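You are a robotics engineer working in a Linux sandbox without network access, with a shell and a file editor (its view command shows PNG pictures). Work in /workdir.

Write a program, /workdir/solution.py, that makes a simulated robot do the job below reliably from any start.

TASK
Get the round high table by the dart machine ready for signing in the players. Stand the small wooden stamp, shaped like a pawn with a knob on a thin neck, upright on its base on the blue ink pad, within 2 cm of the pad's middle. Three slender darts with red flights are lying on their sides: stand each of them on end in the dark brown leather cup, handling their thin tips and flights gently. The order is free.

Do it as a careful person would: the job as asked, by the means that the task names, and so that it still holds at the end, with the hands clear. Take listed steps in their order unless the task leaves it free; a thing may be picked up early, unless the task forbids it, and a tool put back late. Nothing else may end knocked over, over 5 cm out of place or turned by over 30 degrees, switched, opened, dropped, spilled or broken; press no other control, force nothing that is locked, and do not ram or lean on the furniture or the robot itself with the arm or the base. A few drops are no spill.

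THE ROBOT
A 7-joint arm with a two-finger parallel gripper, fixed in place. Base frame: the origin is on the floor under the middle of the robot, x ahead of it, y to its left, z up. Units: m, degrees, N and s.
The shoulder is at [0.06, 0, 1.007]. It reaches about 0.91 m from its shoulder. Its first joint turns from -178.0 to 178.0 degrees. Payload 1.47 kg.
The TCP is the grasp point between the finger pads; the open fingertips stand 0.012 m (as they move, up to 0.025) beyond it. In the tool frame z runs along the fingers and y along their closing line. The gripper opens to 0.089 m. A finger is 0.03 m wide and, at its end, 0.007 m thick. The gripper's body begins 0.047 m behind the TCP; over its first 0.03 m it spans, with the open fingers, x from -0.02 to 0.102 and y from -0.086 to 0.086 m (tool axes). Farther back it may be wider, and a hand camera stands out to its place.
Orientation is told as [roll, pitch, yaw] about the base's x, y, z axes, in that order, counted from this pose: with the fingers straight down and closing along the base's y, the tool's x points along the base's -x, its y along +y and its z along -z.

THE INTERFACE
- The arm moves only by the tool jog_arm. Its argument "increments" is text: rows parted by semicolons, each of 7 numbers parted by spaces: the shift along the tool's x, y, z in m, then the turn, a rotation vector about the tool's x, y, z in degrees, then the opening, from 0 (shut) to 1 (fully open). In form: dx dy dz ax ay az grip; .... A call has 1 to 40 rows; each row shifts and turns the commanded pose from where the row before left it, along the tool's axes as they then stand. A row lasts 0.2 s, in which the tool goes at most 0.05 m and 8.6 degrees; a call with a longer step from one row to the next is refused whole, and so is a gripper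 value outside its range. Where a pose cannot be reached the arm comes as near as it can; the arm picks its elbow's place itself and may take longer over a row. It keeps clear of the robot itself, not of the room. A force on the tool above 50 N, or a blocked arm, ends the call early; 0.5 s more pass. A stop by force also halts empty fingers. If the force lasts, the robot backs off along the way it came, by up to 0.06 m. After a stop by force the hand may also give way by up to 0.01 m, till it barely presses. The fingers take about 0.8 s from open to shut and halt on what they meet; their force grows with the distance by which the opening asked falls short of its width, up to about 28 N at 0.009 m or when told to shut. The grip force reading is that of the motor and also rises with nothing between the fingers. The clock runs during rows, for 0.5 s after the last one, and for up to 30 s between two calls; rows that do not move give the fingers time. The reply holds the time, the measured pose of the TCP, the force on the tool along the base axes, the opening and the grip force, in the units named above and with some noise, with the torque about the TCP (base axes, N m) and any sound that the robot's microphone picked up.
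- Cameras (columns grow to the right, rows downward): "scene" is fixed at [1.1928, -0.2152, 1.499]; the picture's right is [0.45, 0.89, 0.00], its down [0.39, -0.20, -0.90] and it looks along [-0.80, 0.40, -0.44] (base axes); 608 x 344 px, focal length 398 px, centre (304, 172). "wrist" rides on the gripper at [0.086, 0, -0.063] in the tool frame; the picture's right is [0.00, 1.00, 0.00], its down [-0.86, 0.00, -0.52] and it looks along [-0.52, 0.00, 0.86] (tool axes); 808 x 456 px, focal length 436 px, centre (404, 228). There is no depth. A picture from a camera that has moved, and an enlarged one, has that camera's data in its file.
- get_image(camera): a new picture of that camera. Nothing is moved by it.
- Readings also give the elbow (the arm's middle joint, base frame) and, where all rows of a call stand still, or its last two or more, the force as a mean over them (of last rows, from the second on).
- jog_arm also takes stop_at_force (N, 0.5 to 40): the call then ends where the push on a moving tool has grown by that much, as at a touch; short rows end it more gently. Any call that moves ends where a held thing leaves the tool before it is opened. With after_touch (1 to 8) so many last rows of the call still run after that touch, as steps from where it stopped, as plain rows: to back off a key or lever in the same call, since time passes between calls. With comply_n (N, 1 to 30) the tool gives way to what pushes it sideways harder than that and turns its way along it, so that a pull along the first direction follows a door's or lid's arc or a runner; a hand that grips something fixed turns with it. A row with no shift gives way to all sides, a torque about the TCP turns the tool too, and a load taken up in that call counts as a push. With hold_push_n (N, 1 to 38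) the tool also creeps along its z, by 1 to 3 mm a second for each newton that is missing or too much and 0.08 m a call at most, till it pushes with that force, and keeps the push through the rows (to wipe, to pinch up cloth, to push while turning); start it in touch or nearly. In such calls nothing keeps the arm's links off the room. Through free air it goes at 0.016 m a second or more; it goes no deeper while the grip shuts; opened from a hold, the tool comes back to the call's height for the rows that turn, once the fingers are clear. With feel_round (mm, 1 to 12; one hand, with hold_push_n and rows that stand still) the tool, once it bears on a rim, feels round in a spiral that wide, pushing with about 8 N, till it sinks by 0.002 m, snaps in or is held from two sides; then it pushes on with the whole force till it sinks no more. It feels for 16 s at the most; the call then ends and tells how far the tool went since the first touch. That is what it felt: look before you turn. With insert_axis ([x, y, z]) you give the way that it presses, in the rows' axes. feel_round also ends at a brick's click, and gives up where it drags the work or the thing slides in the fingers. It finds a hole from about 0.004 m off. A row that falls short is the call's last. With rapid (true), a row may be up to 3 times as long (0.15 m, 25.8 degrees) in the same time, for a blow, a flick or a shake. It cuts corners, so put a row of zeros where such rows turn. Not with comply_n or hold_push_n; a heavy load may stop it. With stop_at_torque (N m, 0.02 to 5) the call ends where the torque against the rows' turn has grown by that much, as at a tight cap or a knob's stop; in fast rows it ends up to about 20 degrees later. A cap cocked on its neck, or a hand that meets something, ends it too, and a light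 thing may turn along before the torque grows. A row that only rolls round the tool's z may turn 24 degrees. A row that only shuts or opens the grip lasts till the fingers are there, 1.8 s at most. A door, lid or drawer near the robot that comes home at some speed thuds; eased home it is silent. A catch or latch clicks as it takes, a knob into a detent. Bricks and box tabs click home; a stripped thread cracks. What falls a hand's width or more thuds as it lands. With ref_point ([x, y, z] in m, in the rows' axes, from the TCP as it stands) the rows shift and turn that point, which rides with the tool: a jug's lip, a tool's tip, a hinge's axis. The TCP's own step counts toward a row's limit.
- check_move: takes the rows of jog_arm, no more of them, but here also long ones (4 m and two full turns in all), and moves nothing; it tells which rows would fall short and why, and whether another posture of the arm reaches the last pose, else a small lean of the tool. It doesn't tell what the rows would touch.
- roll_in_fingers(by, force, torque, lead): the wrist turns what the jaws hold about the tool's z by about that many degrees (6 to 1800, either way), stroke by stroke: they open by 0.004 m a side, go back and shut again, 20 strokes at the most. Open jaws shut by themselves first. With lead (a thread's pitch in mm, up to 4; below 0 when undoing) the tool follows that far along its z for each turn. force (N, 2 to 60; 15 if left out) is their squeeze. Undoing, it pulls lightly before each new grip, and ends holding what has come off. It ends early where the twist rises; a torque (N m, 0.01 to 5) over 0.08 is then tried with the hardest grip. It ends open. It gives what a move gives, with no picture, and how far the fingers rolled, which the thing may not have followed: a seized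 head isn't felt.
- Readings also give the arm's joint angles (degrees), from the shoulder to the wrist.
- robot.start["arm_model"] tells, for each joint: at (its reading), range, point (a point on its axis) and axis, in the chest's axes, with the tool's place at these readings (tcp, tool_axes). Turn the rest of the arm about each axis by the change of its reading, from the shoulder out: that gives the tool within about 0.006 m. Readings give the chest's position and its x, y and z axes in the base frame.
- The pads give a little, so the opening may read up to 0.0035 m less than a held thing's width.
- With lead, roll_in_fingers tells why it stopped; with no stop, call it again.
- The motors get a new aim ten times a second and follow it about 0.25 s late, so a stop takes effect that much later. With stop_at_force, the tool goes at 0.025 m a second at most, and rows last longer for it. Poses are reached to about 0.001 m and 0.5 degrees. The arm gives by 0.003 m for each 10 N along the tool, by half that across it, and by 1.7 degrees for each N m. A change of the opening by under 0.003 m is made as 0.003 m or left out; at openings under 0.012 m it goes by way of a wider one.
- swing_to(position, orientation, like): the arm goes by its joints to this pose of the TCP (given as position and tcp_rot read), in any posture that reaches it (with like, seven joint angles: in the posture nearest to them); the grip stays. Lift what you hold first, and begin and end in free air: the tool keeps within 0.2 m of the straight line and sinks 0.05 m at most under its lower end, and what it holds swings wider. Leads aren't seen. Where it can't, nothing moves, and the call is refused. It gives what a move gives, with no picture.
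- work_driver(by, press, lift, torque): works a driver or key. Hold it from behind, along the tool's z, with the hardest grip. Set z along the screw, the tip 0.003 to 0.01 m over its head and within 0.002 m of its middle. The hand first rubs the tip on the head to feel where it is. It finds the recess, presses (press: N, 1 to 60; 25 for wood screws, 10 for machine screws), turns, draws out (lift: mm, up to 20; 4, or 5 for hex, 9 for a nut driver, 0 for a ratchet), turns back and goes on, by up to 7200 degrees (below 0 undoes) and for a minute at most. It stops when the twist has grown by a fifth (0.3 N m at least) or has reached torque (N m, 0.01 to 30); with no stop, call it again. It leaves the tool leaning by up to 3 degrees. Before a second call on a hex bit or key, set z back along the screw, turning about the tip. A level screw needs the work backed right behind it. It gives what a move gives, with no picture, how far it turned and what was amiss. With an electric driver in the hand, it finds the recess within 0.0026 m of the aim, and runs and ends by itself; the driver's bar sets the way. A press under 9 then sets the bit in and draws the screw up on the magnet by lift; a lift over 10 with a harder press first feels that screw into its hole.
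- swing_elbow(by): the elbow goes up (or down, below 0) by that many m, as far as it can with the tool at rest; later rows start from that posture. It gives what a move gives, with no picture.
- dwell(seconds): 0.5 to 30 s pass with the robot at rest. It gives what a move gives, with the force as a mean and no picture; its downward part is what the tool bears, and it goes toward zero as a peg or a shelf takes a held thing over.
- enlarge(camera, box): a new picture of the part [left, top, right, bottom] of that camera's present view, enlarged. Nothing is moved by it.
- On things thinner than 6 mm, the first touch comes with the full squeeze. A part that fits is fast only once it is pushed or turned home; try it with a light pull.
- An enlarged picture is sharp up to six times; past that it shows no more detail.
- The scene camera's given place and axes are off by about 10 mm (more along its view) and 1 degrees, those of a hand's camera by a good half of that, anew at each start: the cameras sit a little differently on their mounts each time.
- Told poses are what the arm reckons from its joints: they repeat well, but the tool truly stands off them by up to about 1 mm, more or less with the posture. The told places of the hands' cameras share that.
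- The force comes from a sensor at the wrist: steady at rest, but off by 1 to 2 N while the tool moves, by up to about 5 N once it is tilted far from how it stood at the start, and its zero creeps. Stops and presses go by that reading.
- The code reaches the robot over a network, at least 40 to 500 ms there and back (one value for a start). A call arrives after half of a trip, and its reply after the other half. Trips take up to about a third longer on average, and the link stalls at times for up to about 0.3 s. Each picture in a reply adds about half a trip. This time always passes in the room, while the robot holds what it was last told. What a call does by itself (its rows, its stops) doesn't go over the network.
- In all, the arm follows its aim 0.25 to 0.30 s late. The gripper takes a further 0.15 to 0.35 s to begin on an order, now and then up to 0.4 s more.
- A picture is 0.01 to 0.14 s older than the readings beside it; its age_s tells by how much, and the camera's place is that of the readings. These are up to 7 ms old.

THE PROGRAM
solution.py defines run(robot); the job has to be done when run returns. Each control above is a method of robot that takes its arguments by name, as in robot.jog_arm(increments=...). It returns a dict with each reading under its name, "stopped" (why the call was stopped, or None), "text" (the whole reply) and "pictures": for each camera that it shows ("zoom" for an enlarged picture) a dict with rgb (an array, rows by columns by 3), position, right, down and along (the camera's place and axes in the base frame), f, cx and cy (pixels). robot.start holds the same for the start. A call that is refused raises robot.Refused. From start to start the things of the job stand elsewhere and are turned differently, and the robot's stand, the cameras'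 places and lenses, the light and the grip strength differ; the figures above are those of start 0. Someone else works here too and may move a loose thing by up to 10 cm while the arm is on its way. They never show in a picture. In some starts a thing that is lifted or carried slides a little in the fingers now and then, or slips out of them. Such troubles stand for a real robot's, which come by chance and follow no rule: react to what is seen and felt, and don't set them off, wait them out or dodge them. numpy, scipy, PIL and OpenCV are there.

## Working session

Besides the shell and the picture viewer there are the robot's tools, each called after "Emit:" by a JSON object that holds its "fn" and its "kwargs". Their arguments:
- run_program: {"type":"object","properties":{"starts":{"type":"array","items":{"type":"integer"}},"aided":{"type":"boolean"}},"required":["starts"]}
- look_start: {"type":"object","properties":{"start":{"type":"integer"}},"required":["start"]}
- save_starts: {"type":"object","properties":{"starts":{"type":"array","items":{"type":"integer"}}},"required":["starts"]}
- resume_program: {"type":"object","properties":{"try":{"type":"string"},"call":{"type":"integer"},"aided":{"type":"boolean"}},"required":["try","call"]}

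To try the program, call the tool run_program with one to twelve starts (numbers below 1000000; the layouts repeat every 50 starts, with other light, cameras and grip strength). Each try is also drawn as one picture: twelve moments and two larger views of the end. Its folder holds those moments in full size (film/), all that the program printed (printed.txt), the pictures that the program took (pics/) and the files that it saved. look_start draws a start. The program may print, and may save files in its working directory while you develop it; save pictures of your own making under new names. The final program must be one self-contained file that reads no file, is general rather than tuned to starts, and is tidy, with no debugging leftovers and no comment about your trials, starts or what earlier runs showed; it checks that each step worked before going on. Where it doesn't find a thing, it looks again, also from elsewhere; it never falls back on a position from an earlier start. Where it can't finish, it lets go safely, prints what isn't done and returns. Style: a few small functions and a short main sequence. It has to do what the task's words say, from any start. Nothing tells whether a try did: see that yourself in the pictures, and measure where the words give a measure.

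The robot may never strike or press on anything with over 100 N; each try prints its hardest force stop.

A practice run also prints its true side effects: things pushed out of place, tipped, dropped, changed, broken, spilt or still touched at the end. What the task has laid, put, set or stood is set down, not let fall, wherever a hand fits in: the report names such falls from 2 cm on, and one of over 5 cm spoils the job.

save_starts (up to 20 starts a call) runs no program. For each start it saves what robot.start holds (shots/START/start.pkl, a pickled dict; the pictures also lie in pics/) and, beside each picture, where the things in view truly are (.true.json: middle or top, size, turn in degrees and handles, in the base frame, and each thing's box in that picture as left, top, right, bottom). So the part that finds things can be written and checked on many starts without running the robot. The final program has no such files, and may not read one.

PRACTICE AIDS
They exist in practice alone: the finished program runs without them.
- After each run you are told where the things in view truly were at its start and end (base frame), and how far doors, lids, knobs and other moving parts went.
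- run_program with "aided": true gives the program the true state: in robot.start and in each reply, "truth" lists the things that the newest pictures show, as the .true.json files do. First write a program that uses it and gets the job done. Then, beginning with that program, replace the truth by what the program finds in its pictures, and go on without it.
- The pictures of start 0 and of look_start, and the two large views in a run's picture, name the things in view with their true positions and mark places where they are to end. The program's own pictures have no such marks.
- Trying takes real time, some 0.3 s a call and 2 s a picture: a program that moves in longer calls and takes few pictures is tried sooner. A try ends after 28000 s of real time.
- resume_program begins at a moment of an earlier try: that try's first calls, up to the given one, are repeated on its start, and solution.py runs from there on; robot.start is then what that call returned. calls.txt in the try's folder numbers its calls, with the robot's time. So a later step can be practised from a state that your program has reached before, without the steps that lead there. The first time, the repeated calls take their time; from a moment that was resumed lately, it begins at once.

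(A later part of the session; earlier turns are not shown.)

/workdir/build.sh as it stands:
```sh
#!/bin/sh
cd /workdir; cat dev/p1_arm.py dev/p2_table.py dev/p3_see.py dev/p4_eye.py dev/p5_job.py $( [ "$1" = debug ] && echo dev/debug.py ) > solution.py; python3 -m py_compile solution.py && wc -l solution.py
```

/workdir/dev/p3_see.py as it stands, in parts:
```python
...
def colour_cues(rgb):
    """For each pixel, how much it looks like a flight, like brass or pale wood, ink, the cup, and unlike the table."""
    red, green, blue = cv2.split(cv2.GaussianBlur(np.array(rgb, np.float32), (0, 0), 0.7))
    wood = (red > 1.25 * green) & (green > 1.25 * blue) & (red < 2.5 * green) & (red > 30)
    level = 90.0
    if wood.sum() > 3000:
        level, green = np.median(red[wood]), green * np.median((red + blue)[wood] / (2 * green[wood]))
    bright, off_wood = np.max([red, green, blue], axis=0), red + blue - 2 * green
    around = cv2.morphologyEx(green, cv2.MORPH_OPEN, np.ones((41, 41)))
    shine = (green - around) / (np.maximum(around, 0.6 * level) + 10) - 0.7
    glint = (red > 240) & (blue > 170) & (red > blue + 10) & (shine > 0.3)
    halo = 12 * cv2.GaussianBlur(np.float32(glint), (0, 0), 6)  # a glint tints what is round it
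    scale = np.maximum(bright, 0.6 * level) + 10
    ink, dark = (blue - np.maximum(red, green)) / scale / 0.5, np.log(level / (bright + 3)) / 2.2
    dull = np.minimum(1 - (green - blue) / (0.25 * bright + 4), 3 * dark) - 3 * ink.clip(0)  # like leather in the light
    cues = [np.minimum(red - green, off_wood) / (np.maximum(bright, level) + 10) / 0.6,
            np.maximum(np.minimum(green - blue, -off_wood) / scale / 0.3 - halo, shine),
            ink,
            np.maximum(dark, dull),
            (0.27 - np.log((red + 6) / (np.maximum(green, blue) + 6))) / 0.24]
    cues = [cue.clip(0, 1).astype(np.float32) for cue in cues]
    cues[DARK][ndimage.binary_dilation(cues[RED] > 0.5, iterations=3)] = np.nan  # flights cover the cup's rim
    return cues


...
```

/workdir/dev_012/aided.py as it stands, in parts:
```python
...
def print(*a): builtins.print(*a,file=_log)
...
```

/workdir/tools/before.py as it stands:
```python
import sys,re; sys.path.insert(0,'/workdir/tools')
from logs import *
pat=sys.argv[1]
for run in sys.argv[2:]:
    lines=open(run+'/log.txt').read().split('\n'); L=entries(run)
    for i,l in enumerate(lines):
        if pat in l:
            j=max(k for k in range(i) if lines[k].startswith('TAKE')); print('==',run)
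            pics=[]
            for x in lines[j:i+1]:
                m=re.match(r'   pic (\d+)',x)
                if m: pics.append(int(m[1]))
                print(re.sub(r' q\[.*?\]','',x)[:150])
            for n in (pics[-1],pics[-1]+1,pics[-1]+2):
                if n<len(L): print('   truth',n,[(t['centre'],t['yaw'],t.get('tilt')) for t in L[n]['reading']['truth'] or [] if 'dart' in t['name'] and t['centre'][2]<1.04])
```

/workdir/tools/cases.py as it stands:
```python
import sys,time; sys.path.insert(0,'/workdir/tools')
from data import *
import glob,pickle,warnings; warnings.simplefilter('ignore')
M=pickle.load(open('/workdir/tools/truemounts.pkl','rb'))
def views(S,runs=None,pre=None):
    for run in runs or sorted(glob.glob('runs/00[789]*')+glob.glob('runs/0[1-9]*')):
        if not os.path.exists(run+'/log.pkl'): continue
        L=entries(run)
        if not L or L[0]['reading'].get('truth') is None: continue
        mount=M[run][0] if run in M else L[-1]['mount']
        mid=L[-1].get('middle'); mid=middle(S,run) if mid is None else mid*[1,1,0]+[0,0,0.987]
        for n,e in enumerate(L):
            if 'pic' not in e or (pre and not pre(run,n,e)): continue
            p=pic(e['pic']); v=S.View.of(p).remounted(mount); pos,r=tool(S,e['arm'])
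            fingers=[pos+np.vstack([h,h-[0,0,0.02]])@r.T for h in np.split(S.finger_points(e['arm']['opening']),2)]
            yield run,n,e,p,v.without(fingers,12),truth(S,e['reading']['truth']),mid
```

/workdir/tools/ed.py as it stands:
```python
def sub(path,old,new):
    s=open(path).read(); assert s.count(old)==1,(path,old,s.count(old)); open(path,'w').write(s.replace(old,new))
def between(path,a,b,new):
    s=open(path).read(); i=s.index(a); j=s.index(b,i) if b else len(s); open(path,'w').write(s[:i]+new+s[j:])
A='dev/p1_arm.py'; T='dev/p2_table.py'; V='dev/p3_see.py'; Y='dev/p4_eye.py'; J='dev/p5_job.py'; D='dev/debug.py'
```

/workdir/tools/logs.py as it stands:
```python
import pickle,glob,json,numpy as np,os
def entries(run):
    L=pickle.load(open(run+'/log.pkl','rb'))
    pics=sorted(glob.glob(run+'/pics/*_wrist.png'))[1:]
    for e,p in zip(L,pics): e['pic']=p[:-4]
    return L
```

View /workdir/view/m.png

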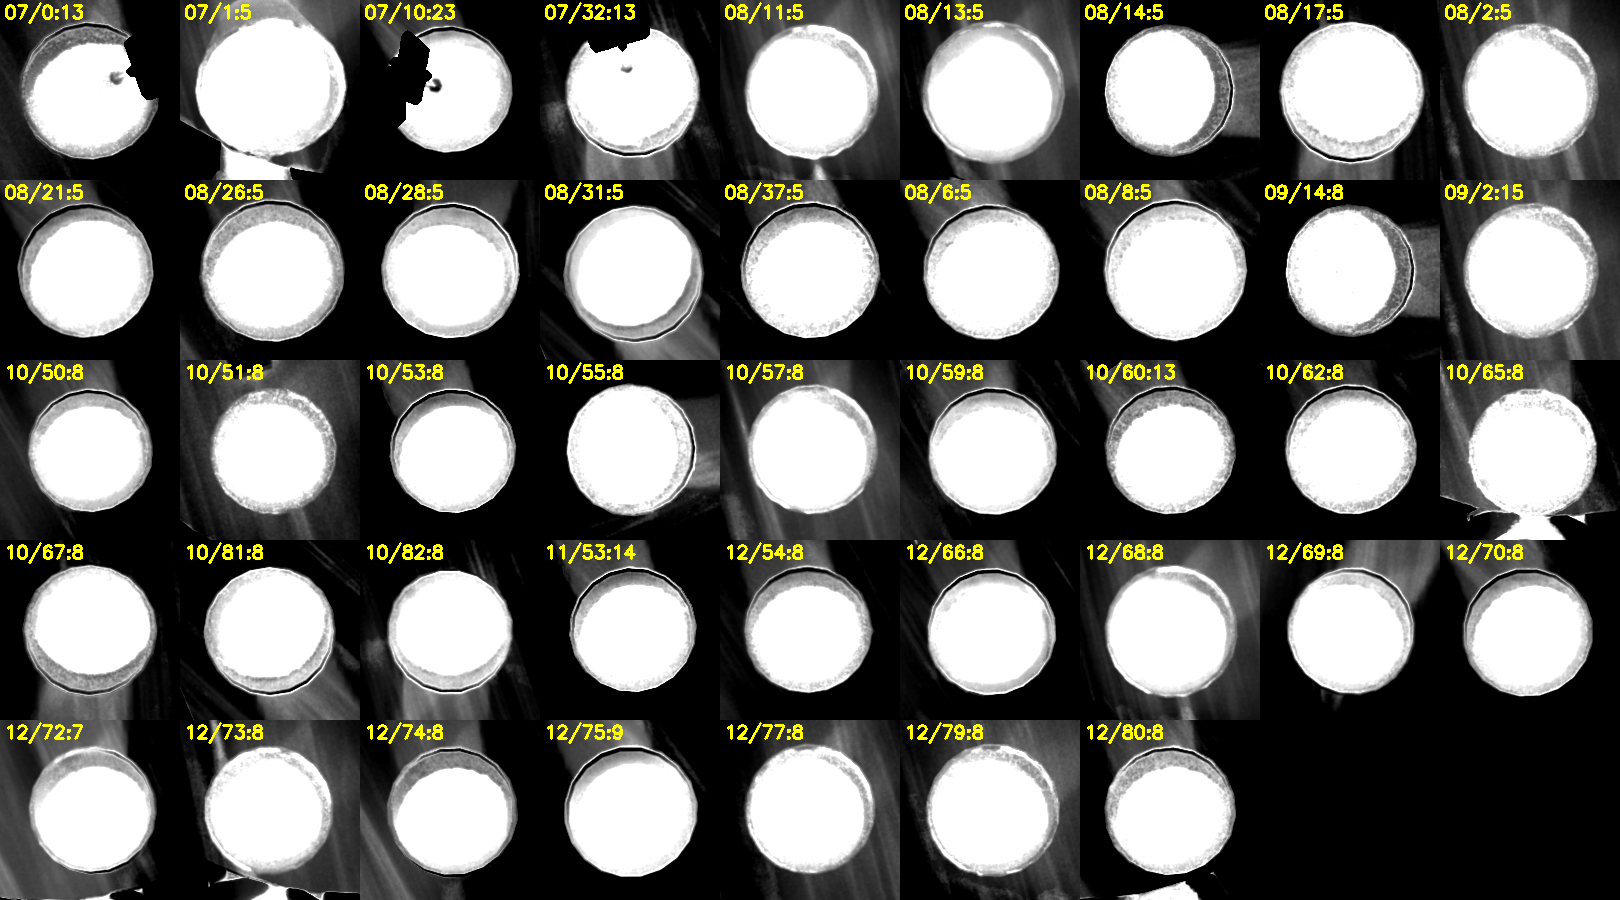

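```bash
cd /workdir && cp dev/p3_see.py /tmp/p3.py; for k in 0.5 0.65; do sed "s|np.minimum(1 - (green - blue) / (0.25 \* bright + 4), 3 \* dark)|np.minimum(np.minimum($k, 1 - (green - blue) / (0.25 * bright + 4)), 3 * dark)|" /tmp/p3.py > dev/p3_see.py; echo k=$k; python3 tools/t_cup2.py; done;  sed "s|np.minimum(1 - (green - blue) / (0.25 \* bright + 4), 3 \* dark)|np.minimum(np.minimum(0.55, 1 - (green - blue) / (0.25 * bright + 4)), 3 * dark + 0.2)|" /tmp/p3.py > dev/p3_see.py; echo k=.55 +0.2; python3 tools/t_cup2.py; cp /tmp/p3.py dev/p3_see.py
```

```text
k=0.5
close 407 356 [1.  2.2 3.1] q [0.2  0.23 0.33] extra 0
   BAD 
   MISS 
far 294 99 [1.5 2.7 3.2] q [0.24 0.3  0.4 ] extra 0
   BAD 
   MISS 10/50:38(0.73)
load 67 66 [1.3 2.9 4.5] q [0.05 0.09 0.3 ] extra 0
   BAD 10/55:88(5,0.32)
   MISS 
k=0.65
close 407 356 [1.  1.9 3.1] q [0.19 0.22 0.34] extra 0
   BAD 
   MISS 
far 294 99 [1.4 2.7 3.4] q [0.24 0.26 0.36] extra 0
   BAD 
   MISS 10/50:38(0.73)
load 67 66 [1.3 3.2 4.7] q [0.08 0.11 0.27] extra 0
   BAD 10/55:88(5,0.32) 12/69:39(5,0.33) 12/69:53(5,0.32)
   MISS 
k=.55 +0.2
close 407 356 [1.  1.9 3. ] q [0.18 0.22 0.33] extra 0
   BAD 10/81:42(6,0.32)
   MISS 
far 294 100 [1.7 2.8 3.3] q [0.23 0.25 0.38] extra 0
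   BAD 
   MISS 10/50:38(0.73)
load 67 66 [1.3 2.8 4.3] q [0.04 0.07 0.28] extra 0
   BAD 
   MISS 
```

```bash
cd /workdir && python3 - <<'E'
import sys; sys.path.insert(0,'tools')
from ed import *
sub(V,'''    dull = np.minimum(1 - (green - blue) / (0.25 * bright + 4), 3 * dark) - 3 * ink.clip(0)  # like leather in the light
''','''    lit_leather = np.minimum(1 - (green - blue) / (0.25 * bright + 4), 3 * dark).clip(0, 0.6) - 3 * ink.clip(0)
''')
sub(V,'np.maximum(dark, dull)','np.maximum(dark, lit_leather)')
E
python3 tools/t_cup2.py; STEP=7 timeout 500 python3 tools/t_reg.py 2>&1 | head -1; ./build.sh debug
```

```text
close 407 356 [1.  2.  2.9] q [0.2  0.22 0.34] extra 0
   BAD 
   MISS 
far 294 99 [1.5 2.7 3.5] q [0.25 0.28 0.37] extra 0
   BAD 
   MISS 10/50:38(0.73)
load 67 66 [1.3 3.1 4.7] q [0.06 0.11 0.28] extra 0
   BAD 10/55:88(5,0.32) 12/69:39(5,0.33) 12/69:53(5,0.32)
   MISS 
cup 177 [1.3 2.5 3.6] BAD  MISS 10/50:38(0.73)
1186 solution.py
```

Emit:
{"fn": "run_program", "kwargs": {"starts": [33,34,35,36,38,39,66,72,53,83,85,88], "aided": true}}

```text
start 33: the program ran to its end; ended at 493 s after 294 calls; force stops 0; side effects: none; picture: runs/013_start33/film.png
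truly, at the start (base frame, m): rubber stamp middle [0.634, 0.385, 1.026], turned 180.0 degrees; ink pad middle [0.488, 0.405, 0.994], turned 168.0 degrees; soft-tip dart middle [0.64, 0.209, 0.992], turned -168.0 degrees; dice cup middle [0.404, 0.19, 1.032], turned 171.0 degrees; soft-tip dart middle [0.737, 0.135, 0.992], turned 91.0 degrees; soft-tip dart middle [0.678, 0.015, 0.992], turned 166.0 degrees
truly, at the end (base frame, m): rubber stamp middle [0.488, 0.405, 1.039], turned 167.0 degrees; ink pad middle [0.488, 0.405, 0.994], turned 168.0 degrees; soft-tip dart middle [0.39, 0.204, 1.051], turned 114.0 degrees; dice cup middle [0.404, 0.19, 1.032], turned 171.0 degrees; soft-tip dart middle [0.412, 0.21, 1.051], turned 71.0 degrees; soft-tip dart middle [0.379, 0.202, 1.052], turned 156.0 degrees
Starting the step anew: the held thing left the fingers.
Starting the step anew: the held thing left the fingers.
Starting the step anew: the held thing left the fingers.
Done.

start 34: the program ran to its end; ended at 299 s after 171 calls; force stops 0; side effects: none; picture: runs/013_start34/film.png
truly, at the start (base frame, m): rubber stamp middle [0.501, 0.25, 1.026], turned -135.0 degrees; ink pad middle [0.515, 0.383, 0.994], turned 58.0 degrees; soft-tip dart middle [0.782, 0.315, 0.992], turned 26.0 degrees; dice cup middle [0.419, 0.187, 1.032], turned -27.0 degrees; soft-tip dart middle [0.673, 0.17, 0.992], turned -130.0 degrees; soft-tip dart middle [0.777, 0.101, 0.992], turned -134.0 degrees
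truly, at the end (base frame, m): rubber stamp middle [0.511, 0.388, 1.039], turned -124.0 degrees; ink pad middle [0.515, 0.383, 0.994], turned 58.0 degrees; soft-tip dart middle [0.428, 0.174, 1.052], turned -50.0 degrees; dice cup middle [0.42, 0.186, 1.032], turned -26.0 degrees; soft-tip dart middle [0.436, 0.169, 1.052], turned -65.0 degrees; soft-tip dart middle [0.437, 0.199, 1.051], turned 20.0 degrees
Done.

start 35: the program ran to its end; ended at 395 s after 228 calls; force stops 0; side effects: none; picture: runs/013_start35/film.png
truly, at the start (base frame, m): rubber stamp middle [0.525, 0.383, 1.026], turned -135.0 degrees; ink pad middle [0.487, 0.46, 0.994], turned -135.0 degrees; soft-tip dart middle [0.525, 0.299, 0.992], turned -132.0 degrees; dice cup middle [0.501, 0.1, 1.032], turned -146.0 degrees; soft-tip dart middle [0.557, 0.267, 0.992], turned -130.0 degrees; soft-tip dart middle [0.717, 0.257, 0.992], turned 62.0 degrees
truly, at the end (base frame, m): rubber stamp middle [0.487, 0.46, 1.039], turned -135.0 degrees; ink pad middle [0.487, 0.46, 0.994], turned -135.0 degrees; soft-tip dart middle [0.518, 0.082, 1.052], turned -37.0 degrees; dice cup middle [0.501, 0.1, 1.032], turned -146.0 degrees; soft-tip dart middle [0.52, 0.114, 1.052], turned 29.0 degrees; soft-tip dart middle [0.518, 0.094, 1.052], turned -19.0 degrees
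Starting the step anew: the fingers missed the dart.
Starting the step anew: the held thing left the fingers.
Done.

start 36: the program ran to its end; ended at 299 s after 174 calls; force stops 0; side effects: none; picture: runs/013_start36/film.png
truly, at the start (base frame, m): rubber stamp middle [0.514, 0.418, 1.026], turned -135.0 degrees; ink pad middle [0.535, 0.29, 0.994], turned 95.0 degrees; soft-tip dart middle [0.632, 0.193, 0.992], turned -132.0 degrees; dice cup middle [0.44, 0.214, 1.032], turned 152.0 degrees; soft-tip dart middle [0.664, 0.161, 0.992], turned -130.0 degrees; soft-tip dart middle [0.787, 0.229, 0.992], turned -35.0 degrees
truly, at the end (base frame, m): rubber stamp middle [0.534, 0.289, 1.039], turned -99.0 degrees; ink pad middle [0.535, 0.29, 0.994], turned 95.0 degrees; soft-tip dart middle [0.455, 0.196, 1.052], turned -47.0 degrees; dice cup middle [0.441, 0.214, 1.032], turned 153.0 degrees; soft-tip dart middle [0.458, 0.228, 1.051], turned 15.0 degrees; soft-tip dart middle [0.454, 0.204, 1.052], turned -39.0 degrees; brass token middle [0.689, 0.406, 0.988], turned 109.0 degrees
Done.

start 38: the program ran to its end; ended at 448 s after 226 calls; force stops 0; side effects: none; picture: runs/013_start38/film.png
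truly, at the start (base frame, m): rubber stamp middle [0.637, -0.156, 1.026], turned 180.0 degrees; ink pad middle [0.48, -0.153, 0.994], turned 36.0 degrees; soft-tip dart middle [0.552, -0.321, 0.992], turned 41.0 degrees; dice cup middle [0.413, -0.377, 1.032], turned -109.0 degrees; soft-tip dart middle [0.54, -0.406, 0.992], turned -175.0 degrees; soft-tip dart middle [0.658, -0.505, 0.992], turned -34.0 degrees
truly, at the end (base frame, m): rubber stamp middle [0.478, -0.153, 1.039], turned -145.0 degrees; ink pad middle [0.48, -0.153, 0.994], turned 36.0 degrees; soft-tip dart middle [0.404, -0.4, 1.052], turned -98.0 degrees; dice cup middle [0.413, -0.377, 1.032], turned -109.0 degrees; soft-tip dart middle [0.434, -0.387, 1.052], turned -24.0 degrees; soft-tip dart middle [0.412, -0.394, 1.051], turned -91.0 degrees; brass token middle [0.731, -0.25, 0.988], turned 64.0 degrees
Done.

start 39: the program ran to its end; ended at 328 s after 176 calls; force stops 0; side effects: none; picture: runs/013_start39/film.png
truly, at the start (base frame, m): rubber stamp middle [0.465, 0.27, 1.026], turned -135.0 degrees; ink pad middle [0.607, 0.444, 0.994], turned 164.0 degrees; soft-tip dart middle [0.593, 0.141, 0.992], turned 33.0 degrees; dice cup middle [0.424, 0.347, 1.032], turned 11.0 degrees; soft-tip dart middle [0.734, 0.168, 0.992], turned -132.0 degrees; soft-tip dart middle [0.766, 0.129, 0.992], turned -137.0 degrees
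truly, at the end (base frame, m): rubber stamp middle [0.607, 0.444, 1.039], turned 164.0 degrees; ink pad middle [0.607, 0.444, 0.994], turned 164.0 degrees; soft-tip dart middle [0.432, 0.336, 1.052], turned -57.0 degrees; dice cup middle [0.424, 0.347, 1.032], turned 10.0 degrees; soft-tip dart middle [0.437, 0.328, 1.052], turned -41.0 degrees; soft-tip dart middle [0.445, 0.357, 1.052], turned 11.0 degrees; brass token middle [0.76, 0.405, 0.988], turned 109.0 degrees
Done.

start 66: the program ran to its end; ended at 410 s after 218 calls; force stops 0; side effects: none; picture: runs/013_start66/film.png
truly, at the start (base frame, m): rubber stamp middle [0.523, 0.27, 1.026], turned -135.0 degrees; ink pad middle [0.612, 0.408, 0.994], turned 166.0 degrees; soft-tip dart middle [0.635, 0.26, 0.992], turned -132.0 degrees; dice cup middle [0.588, 0.111, 1.032], turned -66.0 degrees; soft-tip dart middle [0.71, 0.226, 0.992], turned 32.0 degrees; soft-tip dart middle [0.823, 0.284, 0.992], turned -21.0 degrees
truly, at the end (base frame, m): rubber stamp middle [0.611, 0.407, 1.039], turned -135.0 degrees; ink pad middle [0.612, 0.408, 0.994], turned 166.0 degrees; soft-tip dart middle [0.589, 0.135, 1.052], turned 76.0 degrees; dice cup middle [0.588, 0.111, 1.032], turned -66.0 degrees; soft-tip dart middle [0.611, 0.11, 1.052], turned 3.0 degrees; soft-tip dart middle [0.601, 0.111, 1.052], turned -4.0 degrees
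Done.

start 72: the program ran to its end; ended at 394 s after 226 calls; force stops 0; side effects: none; picture: runs/013_start72/film.png
truly, at the start (base frame, m): rubber stamp middle [0.595, 0.42, 1.026], turned -135.0 degrees; ink pad middle [0.659, 0.351, 0.994], turned 126.0 degrees; soft-tip dart middle [0.448, 0.325, 0.992], turned -167.0 degrees; dice cup middle [0.397, 0.126, 1.032], turned 90.0 degrees; soft-tip dart middle [0.555, 0.217, 0.992], turned -14.0 degrees; soft-tip dart middle [0.517, 0.144, 0.992], turned 129.0 degrees
truly, at the end (base frame, m): rubber stamp middle [0.658, 0.35, 1.039], turned -173.0 degrees; ink pad middle [0.659, 0.351, 0.994], turned 126.0 degrees; soft-tip dart middle [0.398, 0.15, 1.052], turned 96.0 degrees; dice cup middle [0.397, 0.126, 1.032], turned 90.0 degrees; soft-tip dart middle [0.374, 0.13, 1.052], turned 157.0 degrees; soft-tip dart middle [0.398, 0.141, 1.052], turned 86.0 degrees
Starting the step anew: the dart is no longer where it was.
Done.

start 53: the program ran to its end; ended at 366 s after 223 calls; force stops 0; side effects: none; picture: runs/013_start53/film.png
truly, at the start (base frame, m): rubber stamp middle [0.62, -0.074, 1.026], turned 180.0 degrees; ink pad middle [0.498, -0.054, 0.994], turned 85.0 degrees; soft-tip dart middle [0.611, -0.31, 0.992], turned 179.0 degrees; dice cup middle [0.334, -0.209, 1.032], turned -87.0 degrees; soft-tip dart middle [0.533, -0.377, 0.992], turned -177.0 degrees; soft-tip dart middle [0.533, -0.457, 0.992], turned 178.0 degrees
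truly, at the end (base frame, m): rubber stamp middle [0.498, -0.054, 1.039], turned 84.0 degrees; ink pad middle [0.498, -0.054, 0.994], turned 85.0 degrees; soft-tip dart middle [0.319, -0.209, 1.052], turned -180.0 degrees; dice cup middle [0.334, -0.209, 1.032], turned -87.0 degrees; soft-tip dart middle [0.33, -0.23, 1.051], turned -122.0 degrees; soft-tip dart middle [0.309, -0.207, 1.052], turned 147.0 degrees
Starting the step anew: the dart is no longer where it was.
Starting the step anew: the fingers missed the dart.
Done.

start 83: the program ran to its end; ended at 425 s after 248 calls; force stops 0; side effects: none; picture: runs/013_start83/film.png
truly, at the start (base frame, m): rubber stamp middle [0.634, 0.385, 1.026], turned 180.0 degrees; ink pad middle [0.488, 0.405, 0.994], turned 168.0 degrees; soft-tip dart middle [0.64, 0.209, 0.992], turned -168.0 degrees; dice cup middle [0.404, 0.19, 1.032], turned 171.0 degrees; soft-tip dart middle [0.737, 0.135, 0.992], turned 91.0 degrees; soft-tip dart middle [0.678, 0.015, 0.992], turned 166.0 degrees
truly, at the end (base frame, m): rubber stamp middle [0.49, 0.404, 1.039], turned 168.0 degrees; ink pad middle [0.488, 0.405, 0.994], turned 168.0 degrees; soft-tip dart middle [0.416, 0.21, 1.052], turned 67.0 degrees; dice cup middle [0.404, 0.19, 1.032], turned 171.0 degrees; soft-tip dart middle [0.41, 0.202, 1.052], turned 52.0 degrees; soft-tip dart middle [0.389, 0.2, 1.047], turned 89.0 degrees
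Starting the step anew: the held thing left the fingers.
Starting the step anew: the held thing left the fingers.
Starting the step anew: the held thing left the fingers.
Done.

start 85: the program ran to its end; ended at 406 s after 248 calls; force stops 0; side effects: none; picture: runs/013_start85/film.png
truly, at the start (base frame, m): rubber stamp middle [0.525, 0.383, 1.026], turned -135.0 degrees; ink pad middle [0.487, 0.46, 0.994], turned -135.0 degrees; soft-tip dart middle [0.525, 0.299, 0.992], turned -132.0 degrees; dice cup middle [0.501, 0.101, 1.032], turned -146.0 degrees; soft-tip dart middle [0.557, 0.267, 0.992], turned -130.0 degrees; soft-tip dart middle [0.717, 0.257, 0.992], turned 62.0 degrees
truly, at the end (base frame, m): rubber stamp middle [0.487, 0.46, 1.039], turned -135.0 degrees; ink pad middle [0.487, 0.46, 0.994], turned -135.0 degrees; soft-tip dart middle [0.517, 0.084, 1.052], turned -38.0 degrees; dice cup middle [0.5, 0.101, 1.032], turned -146.0 degrees; soft-tip dart middle [0.519, 0.115, 1.051], turned 19.0 degrees; soft-tip dart middle [0.511, 0.091, 1.052], turned -49.0 degrees
Starting the step anew: the held thing left the fingers.
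Starting the step anew: the dart is no longer where it was.
Done.

start 88: the program ran to its end; ended at 468 s after 269 calls; force stops 0; side effects: none; picture: runs/013_start88/film.png
truly, at the start (base frame, m): rubber stamp middle [0.637, -0.156, 1.026], turned 180.0 degrees; ink pad middle [0.48, -0.153, 0.994], turned 36.0 degrees; soft-tip dart middle [0.552, -0.321, 0.992], turned 41.0 degrees; dice cup middle [0.413, -0.377, 1.032], turned -109.0 degrees; soft-tip dart middle [0.54, -0.406, 0.992], turned -175.0 degrees; soft-tip dart middle [0.658, -0.504, 0.992], turned -34.0 degrees
truly, at the end (base frame, m): rubber stamp middle [0.479, -0.153, 1.039], turned -145.0 degrees; ink pad middle [0.48, -0.153, 0.994], turned 36.0 degrees; soft-tip dart middle [0.404, -0.399, 1.052], turned -101.0 degrees; dice cup middle [0.413, -0.377, 1.032], turned -109.0 degrees; soft-tip dart middle [0.433, -0.386, 1.051], turned -52.0 degrees; soft-tip dart middle [0.407, -0.389, 1.052], turned -115.0 degrees; brass token middle [0.731, -0.25, 0.988], turned 64.0 degrees
Starting the step anew: the fingers missed the dart.
Starting the step anew: the held thing left the fingers.
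Done.
```

```bash
cd /workdir && python3 tools/before.py 'left the fingers' runs/013_start33 runs/013_start83 runs/013_start35 runs/013_start85 runs/013_start88 2>&1 | grep -v "^   pic\|confirm" | cut -c1-190 | awk '/^==/{print; next} {print}' | head -190
```

```text
== runs/013_start33
TAKE DART [0.735 0.    0.986] 166 [7.4e-02 1.8e+02 4.5e+01]
      56 swi t107.8 [0.5523, 0.0317, 1.164] F[-0.3, -0.8, -0.4] o0.0888  err [-0.5  0.1 -0.6]
      57 jog t109.3 [0.5529, 0.0319, 1.165] F[-0.4, -1.0, -0.3] o0.0448  err [0.1 0.3 0.4]
      59 jog t111.2 [0.6061, 0.0328, 1.0543] F[-0.5, -0.9, 0.1] o0.0448  err [-0.4  0.8 -0.3]
      61 jog t112.7 [0.6609, 0.0196, 1.0265] F[-0.5, -1.3, -0.3] o0.0181  err [-0.3  0.4 -0.1]
      62 jog t115.2 [0.6613, 0.0198, 1.0148] F[-0.3, -0.8, 0.7] o0.0181 stopped in row 9: the force on the tool changed by as much a err [ 0.1  0.6 20
      63 jog t116.7 [0.6613, 0.0198, 1.0147] F[-0.2, -0.9, 0.0] o0.0037  err [ 0.   0.  -0.1]
      64 jog t118.1 [0.6506, 0.0193, 1.0389] F[-0.1, -0.7, -0.2] o0.0 stopped in row 4: the held thing left the tool; the commande err [-0.7 -0.2 -0.9
PRINT Starting the step anew: the held thing left the fingers.
   truth 19 [([0.64, 0.209, 0.992], -168.0, 0), ([0.737, 0.135, 0.992], 91.0, 0), ([0.678, 0.015, 0.992], 166.0, 0)]
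   truth 20 [([0.64, 0.209, 0.992], -168.0, 0), ([0.737, 0.135, 0.992], 91.0, 0), ([0.674, 0.016, 0.992], 166.0, 17)]
   truth 21 [([0.64, 0.209, 0.992], -168.0, 0), ([0.737, 0.135, 0.992], 91.0, 0), ([0.674, 0.016, 0.992], 166.0, 17)]
== runs/013_start33
TAKE DART [0.699 0.222 0.986] 192 [3.0e-02 1.8e+02 2.0e+01]
      112 swi t199.2 [0.6026, 0.1945, 1.1641] F[0.0, -0.6, 0.3] o0.0888  err [ 0.5 -0.7 -0.3]
      113 jog t201.6 [0.602, 0.1954, 1.1649] F[0.2, -0.5, 0.4] o0.0451  err [-0.1  0.2  0.5]
      115 jog t203.6 [0.6504, 0.2117, 1.0551] F[0.4, -0.3, 0.7] o0.0451  err [-0.2  0.1  0.7]
      117 jog t205.4 [0.6774, 0.2178, 1.0261] F[-0.1, -0.3, 0.1] o0.0181  err [ 0.1  0.3 -0.3]
      118 jog t207.6 [0.6773, 0.2173, 1.015] F[-0.4, -0.7, 0.8] o0.0181 stopped in row 8: the force on the tool changed by as much a err [-0.  -0.2 20
      119 jog t209.1 [0.6773, 0.2173, 1.0148] F[-0.1, -0.7, 0.0] o0.0089  err [ 0.   0.  -0.2]
      120 jog t210.6 [0.6681, 0.2141, 1.0403] F[-0.4, -0.4, 0.2] o0.0037  err [0.2 0.1 0.3]
LAY_DART_ANEW
      121 swi t211.7 [0.6681, 0.2139, 1.0398] F[-0.4, -0.4, 0.2] o0.0 the held thing left the tool; the commanded pose is now the  err [-4.3  8.8  0.4
PRINT Starting the step anew: the held thing left the fingers.
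   truth 35 [([0.64, 0.209, 0.992], -168.0, 0), ([0.737, 0.135, 0.992], 91.0, 0)]
   truth 36 [([0.63, 0.219, 0.992], -161.0, 17), ([0.737, 0.135, 0.992], 91.0, 0)]
   truth 37 [([0.63, 0.219, 0.992], -161.0, 17), ([0.737, 0.135, 0.992], 91.0, 0)]
== runs/013_start33
TAKE DART [0.738 0.073 0.986] 92 [  0.03 -10.    30.  ]
      195 swi t335.2 [0.69, 0.1132, 1.1791] F[-0.1, -0.8, 0.7] o0.0888  err [0.4 0.4 0.5]
      196 swi t336.8 [0.6834, 0.0576, 1.1652] F[-0.6, -0.7, 0.3] o0.0888  err [0.8 0.5 0. ]
      197 jog t338.5 [0.6831, 0.0577, 1.1653] F[-0.9, -0.8, 0.4] o0.0448  err [0.5 0.6 0.1]
      199 jog t340.4 [0.7322, 0.066, 1.0564] F[-0.3, -0.1, 1.2] o0.0448  err [0.1 1.2 1.2]
      201 jog t341.9 [0.7378, 0.1042, 1.027] F[-0.3, -0.7, 0.2] o0.0241  err [-0.  -0.1 -0.2]
      202 jog t344.3 [0.7385, 0.1047, 1.0157] F[-0.8, -0.5, 1.5] o0.0241 stopped in row 9: the force on the tool changed by as much a err [ 0.7  0.4 2
      203 jog t345.8 [0.7385, 0.1046, 1.0158] F[-0.7, -0.6, 1.3] o0.0089  err [ 0.  -0.1  0.1]
      204 jog t347.2 [0.7289, 0.1028, 1.041] F[-0.4, -1.0, 0.5] o0.003  err [ 0.3 -0.4  0.3]
LAY_DART_ANEW
      205 swi t348.4 [0.729, 0.103, 1.0405] F[-0.5, -0.5, 0.1] o0.0 the held thing left the tool; the commanded pose is now the  err [ 29.4 -14.5 -29.
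PRINT Starting the step anew: the held thing left the fingers.
   truth 58 [([0.737, 0.135, 0.992], 91.0, 0)]
   truth 59 [([0.733, 0.134, 0.992], 82.0, 0)]
   truth 60 [([0.733, 0.134, 0.992], 82.0, 0)]
== runs/013_start83
TAKE DART [0.739 0.073 0.986] 91 [  0.03 -10.    30.  ]
      147 swi t258.5 [0.6881, 0.1136, 1.1787] F[0.0, -0.3, -0.8] o0.0887  err [-0.8  0.5 -0.1]
      148 swi t260.2 [0.682, 0.0581, 1.1654] F[0.2, -0.2, -0.5] o0.0887  err [-0.7  0.4 -0.1]
      149 jog t262.6 [0.6832, 0.0574, 1.1645] F[0.2, 0.2, -0.7] o0.0448  err [ 0.5 -0.3 -1. ]
      151 jog t265.5 [0.7316, 0.0655, 1.0563] F[-0.1, 0.1, -0.5] o0.0452  err [-0.5  0.2  0.8]
      153 jog t268.2 [0.738, 0.1046, 1.0277] F[0.3, -0.1, -0.7] o0.0239  err [-0.1 -0.3  0.2]
      154 jog t270.6 [0.7381, 0.1044, 1.0161] F[-0.1, -0.1, 0.1] o0.0239 stopped in row 9: the force on the tool changed by as much a err [-0.  -0.5 2
      155 jog t272.0 [0.7381, 0.1044, 1.016] F[0.1, 0.0, -0.6] o0.0088  err [ 0.   0.  -0.1]
      156 jog t273.5 [0.7278, 0.1029, 1.0417] F[0.7, -0.2, -1.0] o0.0088  err [-0.4  0.   0.6]
LAY_DART_ANEW
      157 swi t276.0 [0.6992, 0.1166, 1.0857] F[0.3, 0.7, -0.6] o0.0 the held thing left the tool; the commanded pose is now the  err [  9.9  -1.7 -13
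PRINT Starting the step anew: the held thing left the fingers.
   truth 44 [([0.737, 0.135, 0.992], 91.0, 0)]
   truth 45 [([0.693, 0.143, 0.992], 52.0, 17)]
   truth 46 [([0.693, 0.143, 0.992], 52.0, 17)]
== runs/013_start83
TAKE DART [0.654 0.09  0.986] 53 [ 0.03  0.   20.  ]
      171 swi t299.9 [0.6106, 0.0889, 1.1644] F[0.3, -0.1, -0.1] o0.0887  err [ 0.4  0.7 -0.3]
      172 jog t302.0 [0.6106, 0.0889, 1.1647] F[0.4, -0.3, -0.2] o0.0448  err [ 0.4  0.7 -0. ]
      174 jog t304.7 [0.6598, 0.0971, 1.0551] F[-0.2, -0.1, -0.6] o0.0448  err [ 0.5 -0.7  0.4]
      176 jog t306.1 [0.6763, 0.1187, 1.0277] F[0.0, -0.5, -0.3] o0.018  err [ 0.4 -0.8  1. ]
      177 jog t308.4 [0.6766, 0.1194, 1.0157] F[0.0, -0.4, 0.2] o0.018 stopped in row 8: the force on the tool changed by as much a err [ 0.7 -0.1 21.
      178 jog t309.9 [0.6765, 0.1194, 1.0156] F[0.2, -0.3, -0.3] o0.0088  err [-0.1  0.  -0.1]
      179 jog t311.3 [0.6663, 0.1179, 1.0409] F[0.2, -0.6, -0.7] o0.0088  err [-0.5  0.4  0.2]
LAY_DART_ANEW
      180 swi t314.0 [0.6536, 0.1219, 1.0694] F[0.0, -0.5, -0.5] o0.0 the held thing left the tool; the commanded pose is now the  err [ 0.9 -0.1 -0.3
PRINT Starting the step anew: the held thing left the fingers.
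   truth 51 [([0.693, 0.143, 0.992], 52.0, 17)]
   truth 52 [([0.679, 0.133, 0.992], 23.0, 17)]
   truth 53 [([0.679, 0.133, 0.992], 23.0, 17)]
== runs/013_start83
TAKE DART [0.625 0.109 0.986] 24 [ 0.03  0.   20.  ]
      191 swi t332.7 [0.5839, 0.1031, 1.1648] F[0.3, -0.2, -0.4] o0.0887  err [-0.7  0.6  0.1]
      192 jog t335.0 [0.5849, 0.1025, 1.1647] F[0.2, 0.0, -0.8] o0.0448  err [ 0.3  0.  -0. ]
      194 jog t337.0 [0.634, 0.1122, 1.0545] F[0.6, -0.3, -0.5] o0.0452  err [ 0.4 -0.4 -0.2]
      196 jog t338.8 [0.6587, 0.1231, 1.0265] F[0.1, -0.4, -0.1] o0.018  err [ 0.  -0.4 -0.2]
      197 jog t341.1 [0.659, 0.1232, 1.0154] F[0.0, -0.6, 0.6] o0.018 stopped in row 8: the force on the tool changed by as much a err [ 0.3 -0.3 20.7
      198 jog t342.4 [0.659, 0.1232, 1.0157] F[0.1, -0.5, 0.9] o0.0088  err [0.  0.  0.3]
      199 jog t343.9 [0.6494, 0.1213, 1.0403] F[0.3, 0.2, -0.6] o0.0088  err [ 0.2  0.1 -0.1]
LAY_DART_ANEW
      200 swi t346.3 [0.6358, 0.1264, 1.0687] F[0.4, -0.3, -0.7] o0.0088  err [-0.4 -0.2 -0.5]
      201 swi t348.2 [0.6233, 0.1313, 1.0687] F[0.5, -0.2, -0.5] o0.0088  err [ 0.1 -0.3 -0.5]
      202 swi t350.2 [0.6131, 0.1361, 1.0422] F[-0.1, 0.2, -0.7] o0.0 the held thing left the tool; the commanded pose is now the  err [ 2.9 -0.5  2.5
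PRINT Starting the step anew: the held thing left the fingers.
   truth 57 [([0.679, 0.133, 0.992], 23.0, 17)]
   truth 58 [([0.602, 0.12, 0.992], -126.0, 0)]
   truth 59 [([0.602, 0.12, 0.992], -126.0, 0)]
== runs/013_start35
TAKE DART [0.686 0.201 0.984] 61 [ 0.03  0.   20.  ]
      152 swi t268.6 [0.6443, 0.1937, 1.163] F[-0.4, 0.3, -0.3] o0.0888  err [0.3 1.4 0.2]
      153 jog t270.9 [0.644, 0.1929, 1.1625] F[-0.3, 0.1, 0.0] o0.0451  err [ 0.   0.6 -0.3]
      155 jog t272.9 [0.6914, 0.21, 1.0532] F[-0.6, 0.1, 0.2] o0.0451  err [0.4 0.6 0.4]
      157 jog t274.2 [0.7073, 0.2345, 1.0249] F[-0.1, 0.3, 0.2] o0.0181  err [ 0.6 -0.   0.1]
      158 jog t276.2 [0.7077, 0.2349, 1.0155] F[-0.7, 0.2, 0.9] o0.0181 stopped in row 7: the force on the tool changed by as much a err [ 1.   0.4 22
      159 jog t277.5 [0.7076, 0.2349, 1.0155] F[-0.6, 0.3, 0.4] o0.0089  err [-0.1  0.   0. ]
      160 jog t279.0 [0.6977, 0.2314, 1.0403] F[-0.4, 0.1, -0.2] o0.0089  err [-0.6 -0.1 -0.2]
LAY_DART_ANEW
      161 swi t281.9 [0.6359, 0.2406, 1.0385] F[-0.4, 0.4, 0.2] o0.0 the held thing left the tool; the commanded pose is now the  err [ 0.2  0.  -0.5]
PRINT Starting the step anew: the held thing left the fingers.
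   truth 45 [([0.717, 0.257, 0.992], 62.0, 0)]
   truth 46 [([0.631, 0.259, 0.992], 111.0, 17)]
   truth 47 [([0.631, 0.259, 0.992], 111.0, 17)]
== runs/013_start85
TAKE DART [0.565 0.345 0.986] 228 [7.4e-02 1.8e+02 4.5e+01]
      50 swi t93.8 [0.4316, 0.2168, 1.1645] F[0.2, 0.2, 0.2] o0.0883  err [ 0.3  0.3 -0.1]
      51 jog t95.2 [0.4312, 0.2166, 1.1647] F[0.1, 0.1, 0.0] o0.0445  err [-0.1  0.1  0.1]
      53 jog t97.2 [0.4737, 0.2422, 1.0543] F[-0.2, -0.4, 0.1] o0.0445  err [-0.1 -0.5 -0.3]
      55 jog t98.8 [0.5113, 0.2849, 1.0263] F[0.0, 0.0, 0.1] o0.0177  err [-0.3  0.1 -0.3]
      56 jog t101.1 [0.5114, 0.2847, 1.0153] F[0.3, 0.3, 1.0] o0.0177 stopped in row 9: the force on the tool changed by as much a err [-0.2 -0.1 20.7
      57 jog t102.5 [0.5114, 0.2847, 1.0152] F[0.2, 0.3, 0.3] o0.0036  err [ 0.   0.  -0.1]
      58 jog t104.1 [0.503, 0.2791, 1.0398] F[0.0, 0.2, 0.0] o0.0 stopped in row 4: the held thing left the tool; the commande err [ 0.1 -0.3 -0.5]
PRINT Starting the step anew: the held thing left the fingers.
   truth 17 [([0.525, 0.299, 0.992], -132.0, 0), ([0.557, 0.267, 0.992], -130.0, 0), ([0.717, 0.257, 0.992], 62.0, 0)]
   truth 18 [([0.519, 0.295, 0.992], -131.0, 17), ([0.557, 0.267, 0.992], -130.0, 0), ([0.717, 0.257, 0.992], 62.0, 0)]
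   truth 19 [([0.519, 0.295, 0.992], -131.0, 17), ([0.557, 0.267, 0.992], -130.0, 0), ([0.717, 0.257, 0.992], 62.0, 0)]
== runs/013_start88
TAKE DART [ 0.606 -0.471  0.99 ] 327 [ 0.03  0.   20.  ]
      189 swi t334.9 [0.4786, -0.394, 1.2012] F[0.0, -0.2, -1.3] o0.0887  err [-1.1 -0.3  0.9]
      190 swi t336.8 [0.5752, -0.4433, 1.1689] F[0.4, -0.5, -1.1] o0.0887  err [-0.4  0.3  0.6]
      191 jog t339.2 [0.5759, -0.4432, 1.1685] F[0.6, -0.3, -1.2] o0.0452  err [0.3 0.4 0.2]
      193 jog t341.3 [0.6135, -0.4763, 1.058] F[0.9, -0.8, -1.2] o0.0452  err [-0.2 -0.3 -0.3]
      195 jog t343.1 [0.6366, -0.491, 1.0308] F[0.9, -0.4, -1.2] o0.018  err [0.  0.  0.5]
      196 jog t345.9 [0.6363, -0.4916, 1.0163] F[0.7, -0.1, -0.4] o0.018 stopped in row 10: the force on the tool changed by as much  err [-0.3 -0.6 1
      197 jog t347.3 [0.6363, -0.4915, 1.0162] F[0.9, -0.3, -0.8] o0.0087  err [ 0.   0.1 -0.1]
      198 jog t348.7 [0.6292, -0.4848, 1.0404] F[0.4, -0.6, -1.1] o0.0087  err [ 0.5  0.3 -0.9]
LAY_DART_ANEW
      199 swi t350.0 [0.6293, -0.4849, 1.0407] F[0.6, -0.3, -1.0] o0.0 the held thing left the tool; the commanded pose is now the  err [ 37.3 -39.3  
PRINT Starting the step anew: the held thing left the fingers.
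   truth 51 [([0.658, -0.504, 0.992], -34.0, 0)]
   truth 52 [([0.651, -0.497, 0.992], -40.0, 17)]
   truth 53 [([0.651, -0.497, 0.992], -40.0, 17)]
```

```bash
cd /workdir && python3 - <<'E'
import sys; sys.path.insert(0,'tools')
from logs import *
L=entries('runs/013_start83')
last=None
for i in range(len(L)):
    x=[(t['centre'],t['yaw'],t.get('tilt')) for t in L[i]['reading']['truth'] or [] if 'dart' in t['name'] and t['centre'][2]>1.03]
    if x!=last: print(i,L[i]['call'],L[i]['pic'][-9:],x)
    last=x
E
tail -45 runs/013_start83/log.txt | sed -E 's/ q\[[^]]*\]//' | cut -c1-170
```

```text
0 4 005_wrist []
20 66 083_wrist [([0.424, 0.172, 1.191], 134.0, 78)]
21 68 085_wrist [([0.393, 0.199, 1.162], 134.0, 78)]
22 76 095_wrist [([0.388, 0.204, 1.051], 134.0, 74)]
36 125 152_wrist [([0.386, 0.169, 1.192], 53.0, 78), ([0.388, 0.204, 1.051], 134.0, 74)]
37 127 154_wrist [([0.409, 0.202, 1.162], 54.0, 78), ([0.388, 0.204, 1.051], 134.0, 74)]
38 137 166_wrist [([0.415, 0.208, 1.051], 53.0, 73), ([0.389, 0.199, 1.047], 90.0, 67)]
64 230 268_wrist [([0.415, 0.208, 1.051], 53.0, 73), ([0.386, 0.167, 1.191], 50.0, 78), ([0.389, 0.199, 1.047], 90.0, 67)]
65 232 270_wrist [([0.415, 0.208, 1.051], 53.0, 73), ([0.409, 0.199, 1.161], 50.0, 78), ([0.389, 0.199, 1.047], 90.0, 67)]
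66 242 281_wrist [([0.416, 0.21, 1.052], 67.0, 77), ([0.41, 0.202, 1.052], 52.0, 78), ([0.389, 0.2, 1.047], 89.0, 67)]
      219 jog t376.4 [0.5536, 0.0524, 1.0539] F[0.4, -0.1, -0.7] o0.0455  err [-0.  -0.2 -0.3]
   pic 63 call 220
    confirm dart [0.638 0.171 0.986] 235 d0.18 e0.6
      221 jog t377.9 [0.5905, 0.1038, 1.0267] F[0.3, -0.7, -0.7] o0.0176  err [0.5 0.6 0.5]
      222 jog t380.3 [0.5904, 0.1036, 1.0144] F[-0.1, -0.1, 0.2] o0.0176 stopped in row 9: the force on the tool changed by as much a err [ 0.4  0.4 20.2]
      223 jog t381.6 [0.5904, 0.1036, 1.0143] F[0.1, -0.2, -0.3] o0.0036  err [ 0.   0.  -0.1]
      224 jog t383.1 [0.5802, 0.1008, 1.0392] F[0.1, -0.1, -1.3] o0.0036  err [-0.4 -0.9 -0.2]
CUP SIDE [54.] [array([0.0204]), array([0.001])]
      225 swi t385.0 [0.5392, 0.1109, 1.0745] F[0.2, -0.1, -0.9] o0.0036  err [-0.1 -0.1  0.4]
      226 swi t386.8 [0.4982, 0.1215, 1.1099] F[0.1, 0.0, -0.4] o0.0036  err [-0.2 -0.   0.3]
      227 swi t388.6 [0.4575, 0.1321, 1.1456] F[0.4, -0.3, -0.9] o0.0036  err [0.1 0.1 0.4]
      228 swi t390.4 [0.4165, 0.1427, 1.1808] F[0.2, -0.1, -0.9] o0.0036  err [-0.   0.2  0.1]
      229 swi t392.2 [0.375, 0.153, 1.217] F[0.1, -0.4, -0.5] o0.0036  err [-0.6  0.   0.8]
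   pic 64 call 230
    confirm cup [0.402 0.19  0.986] 0 d0.25 e1.7
      231 jog t393.8 [0.399, 0.1853, 1.1861] F[0.5, 0.0, -0.5] o0.0036  err [-0.2 -0.1 -0.1]
   pic 65 call 232
    confirm cup [0.402 0.19  0.986] 0 d0.25 e1.7
      233 jog t397.6 [0.3937, 0.1789, 1.1205] F[0.3, -0.1, -0.8] o0.0036  err [-0.3  0.6  0.4]
      234 jog t403.2 [0.4009, 0.1867, 1.0765] F[0.0, -0.2, -0.3] o0.0036 stopped in row 23: the force on the tool changed by as much  err [ 0.6 -0.3  0.3]
LEAVE_CUP
      235 jog t404.5 [0.4008, 0.1868, 1.0765] F[-0.3, 0.1, -0.4] o0.0121  err [-0.1  0.1  0. ]
      236 jog t405.9 [0.3921, 0.1753, 1.1037] F[0.2, -0.1, -0.5] o0.0121  err [-0.6  0.1  0.7]
      237 jog t407.6 [0.3862, 0.1677, 1.1255] F[0.5, -0.4, -0.4] o0.04  err [-1.   0.2 -0.1]
      238 jog t409.4 [0.3729, 0.1487, 1.1944] F[0.2, -0.4, -0.1] o0.0887  err [-0.6  0.3 -0.3]
SURVEY
      239 swi t411.2 [0.3974, 0.1584, 1.2392] F[0.3, -0.4, -0.5] o0.0887  err [0.4 0.3 0.4]
      240 swi t413.0 [0.4212, 0.1675, 1.2839] F[0.1, -0.2, -0.1] o0.0887  err [0.4 0.2 0.5]
      241 swi t414.7 [0.445, 0.1769, 1.3281] F[0.0, -0.2, -0.3] o0.0887  err [0.5 0.3 0.2]
   pic 66 call 242
    seen cup[0.401 0.188 6 d0.37]e3.4
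    seen pad[0.485 0.409 172 d0.58]e5.5
    seen stamp[0.487 0.409 169 d0.59]e6.4!! stamp[0.487 0.409 169 d0.59]e6.3!!
      243 swi t417.7 [0.6271, 0.2609, 1.3157] F[0.2, -0.4, -0.4] o0.0887  err [-0.3  0.3  0.2]
   pic 67 call 244
    seen token[0.774 0.267 -8 d0.50]e0.7
      245 swi t421.1 [0.4579, 0.3803, 1.173] F[0.2, -0.5, -0.3] o0.0887  err [ 1.  -0.7  0.1]
   pic 68 call 246
    seen pad[0.488 0.404 169 d0.28]e0.8
    seen stamp[0.488 0.404 169 d0.25]e2.1 stamp[0.488 0.404 169 d0.25]e2.1
      247 swi t424.8 [0.3656, 0.1689, 1.2277] F[0.1, -0.3, -0.6] o0.0887  err [ 0.4  0.6 -0.2]
   pic 69 call 248
    seen cup[0.402 0.191 0 d0.25]e2.4
TABLE ['pad', 'token', 'stamp', 'cup'] in_cup 3 flights 370 stands True cpu 78
PRINT Done.
```

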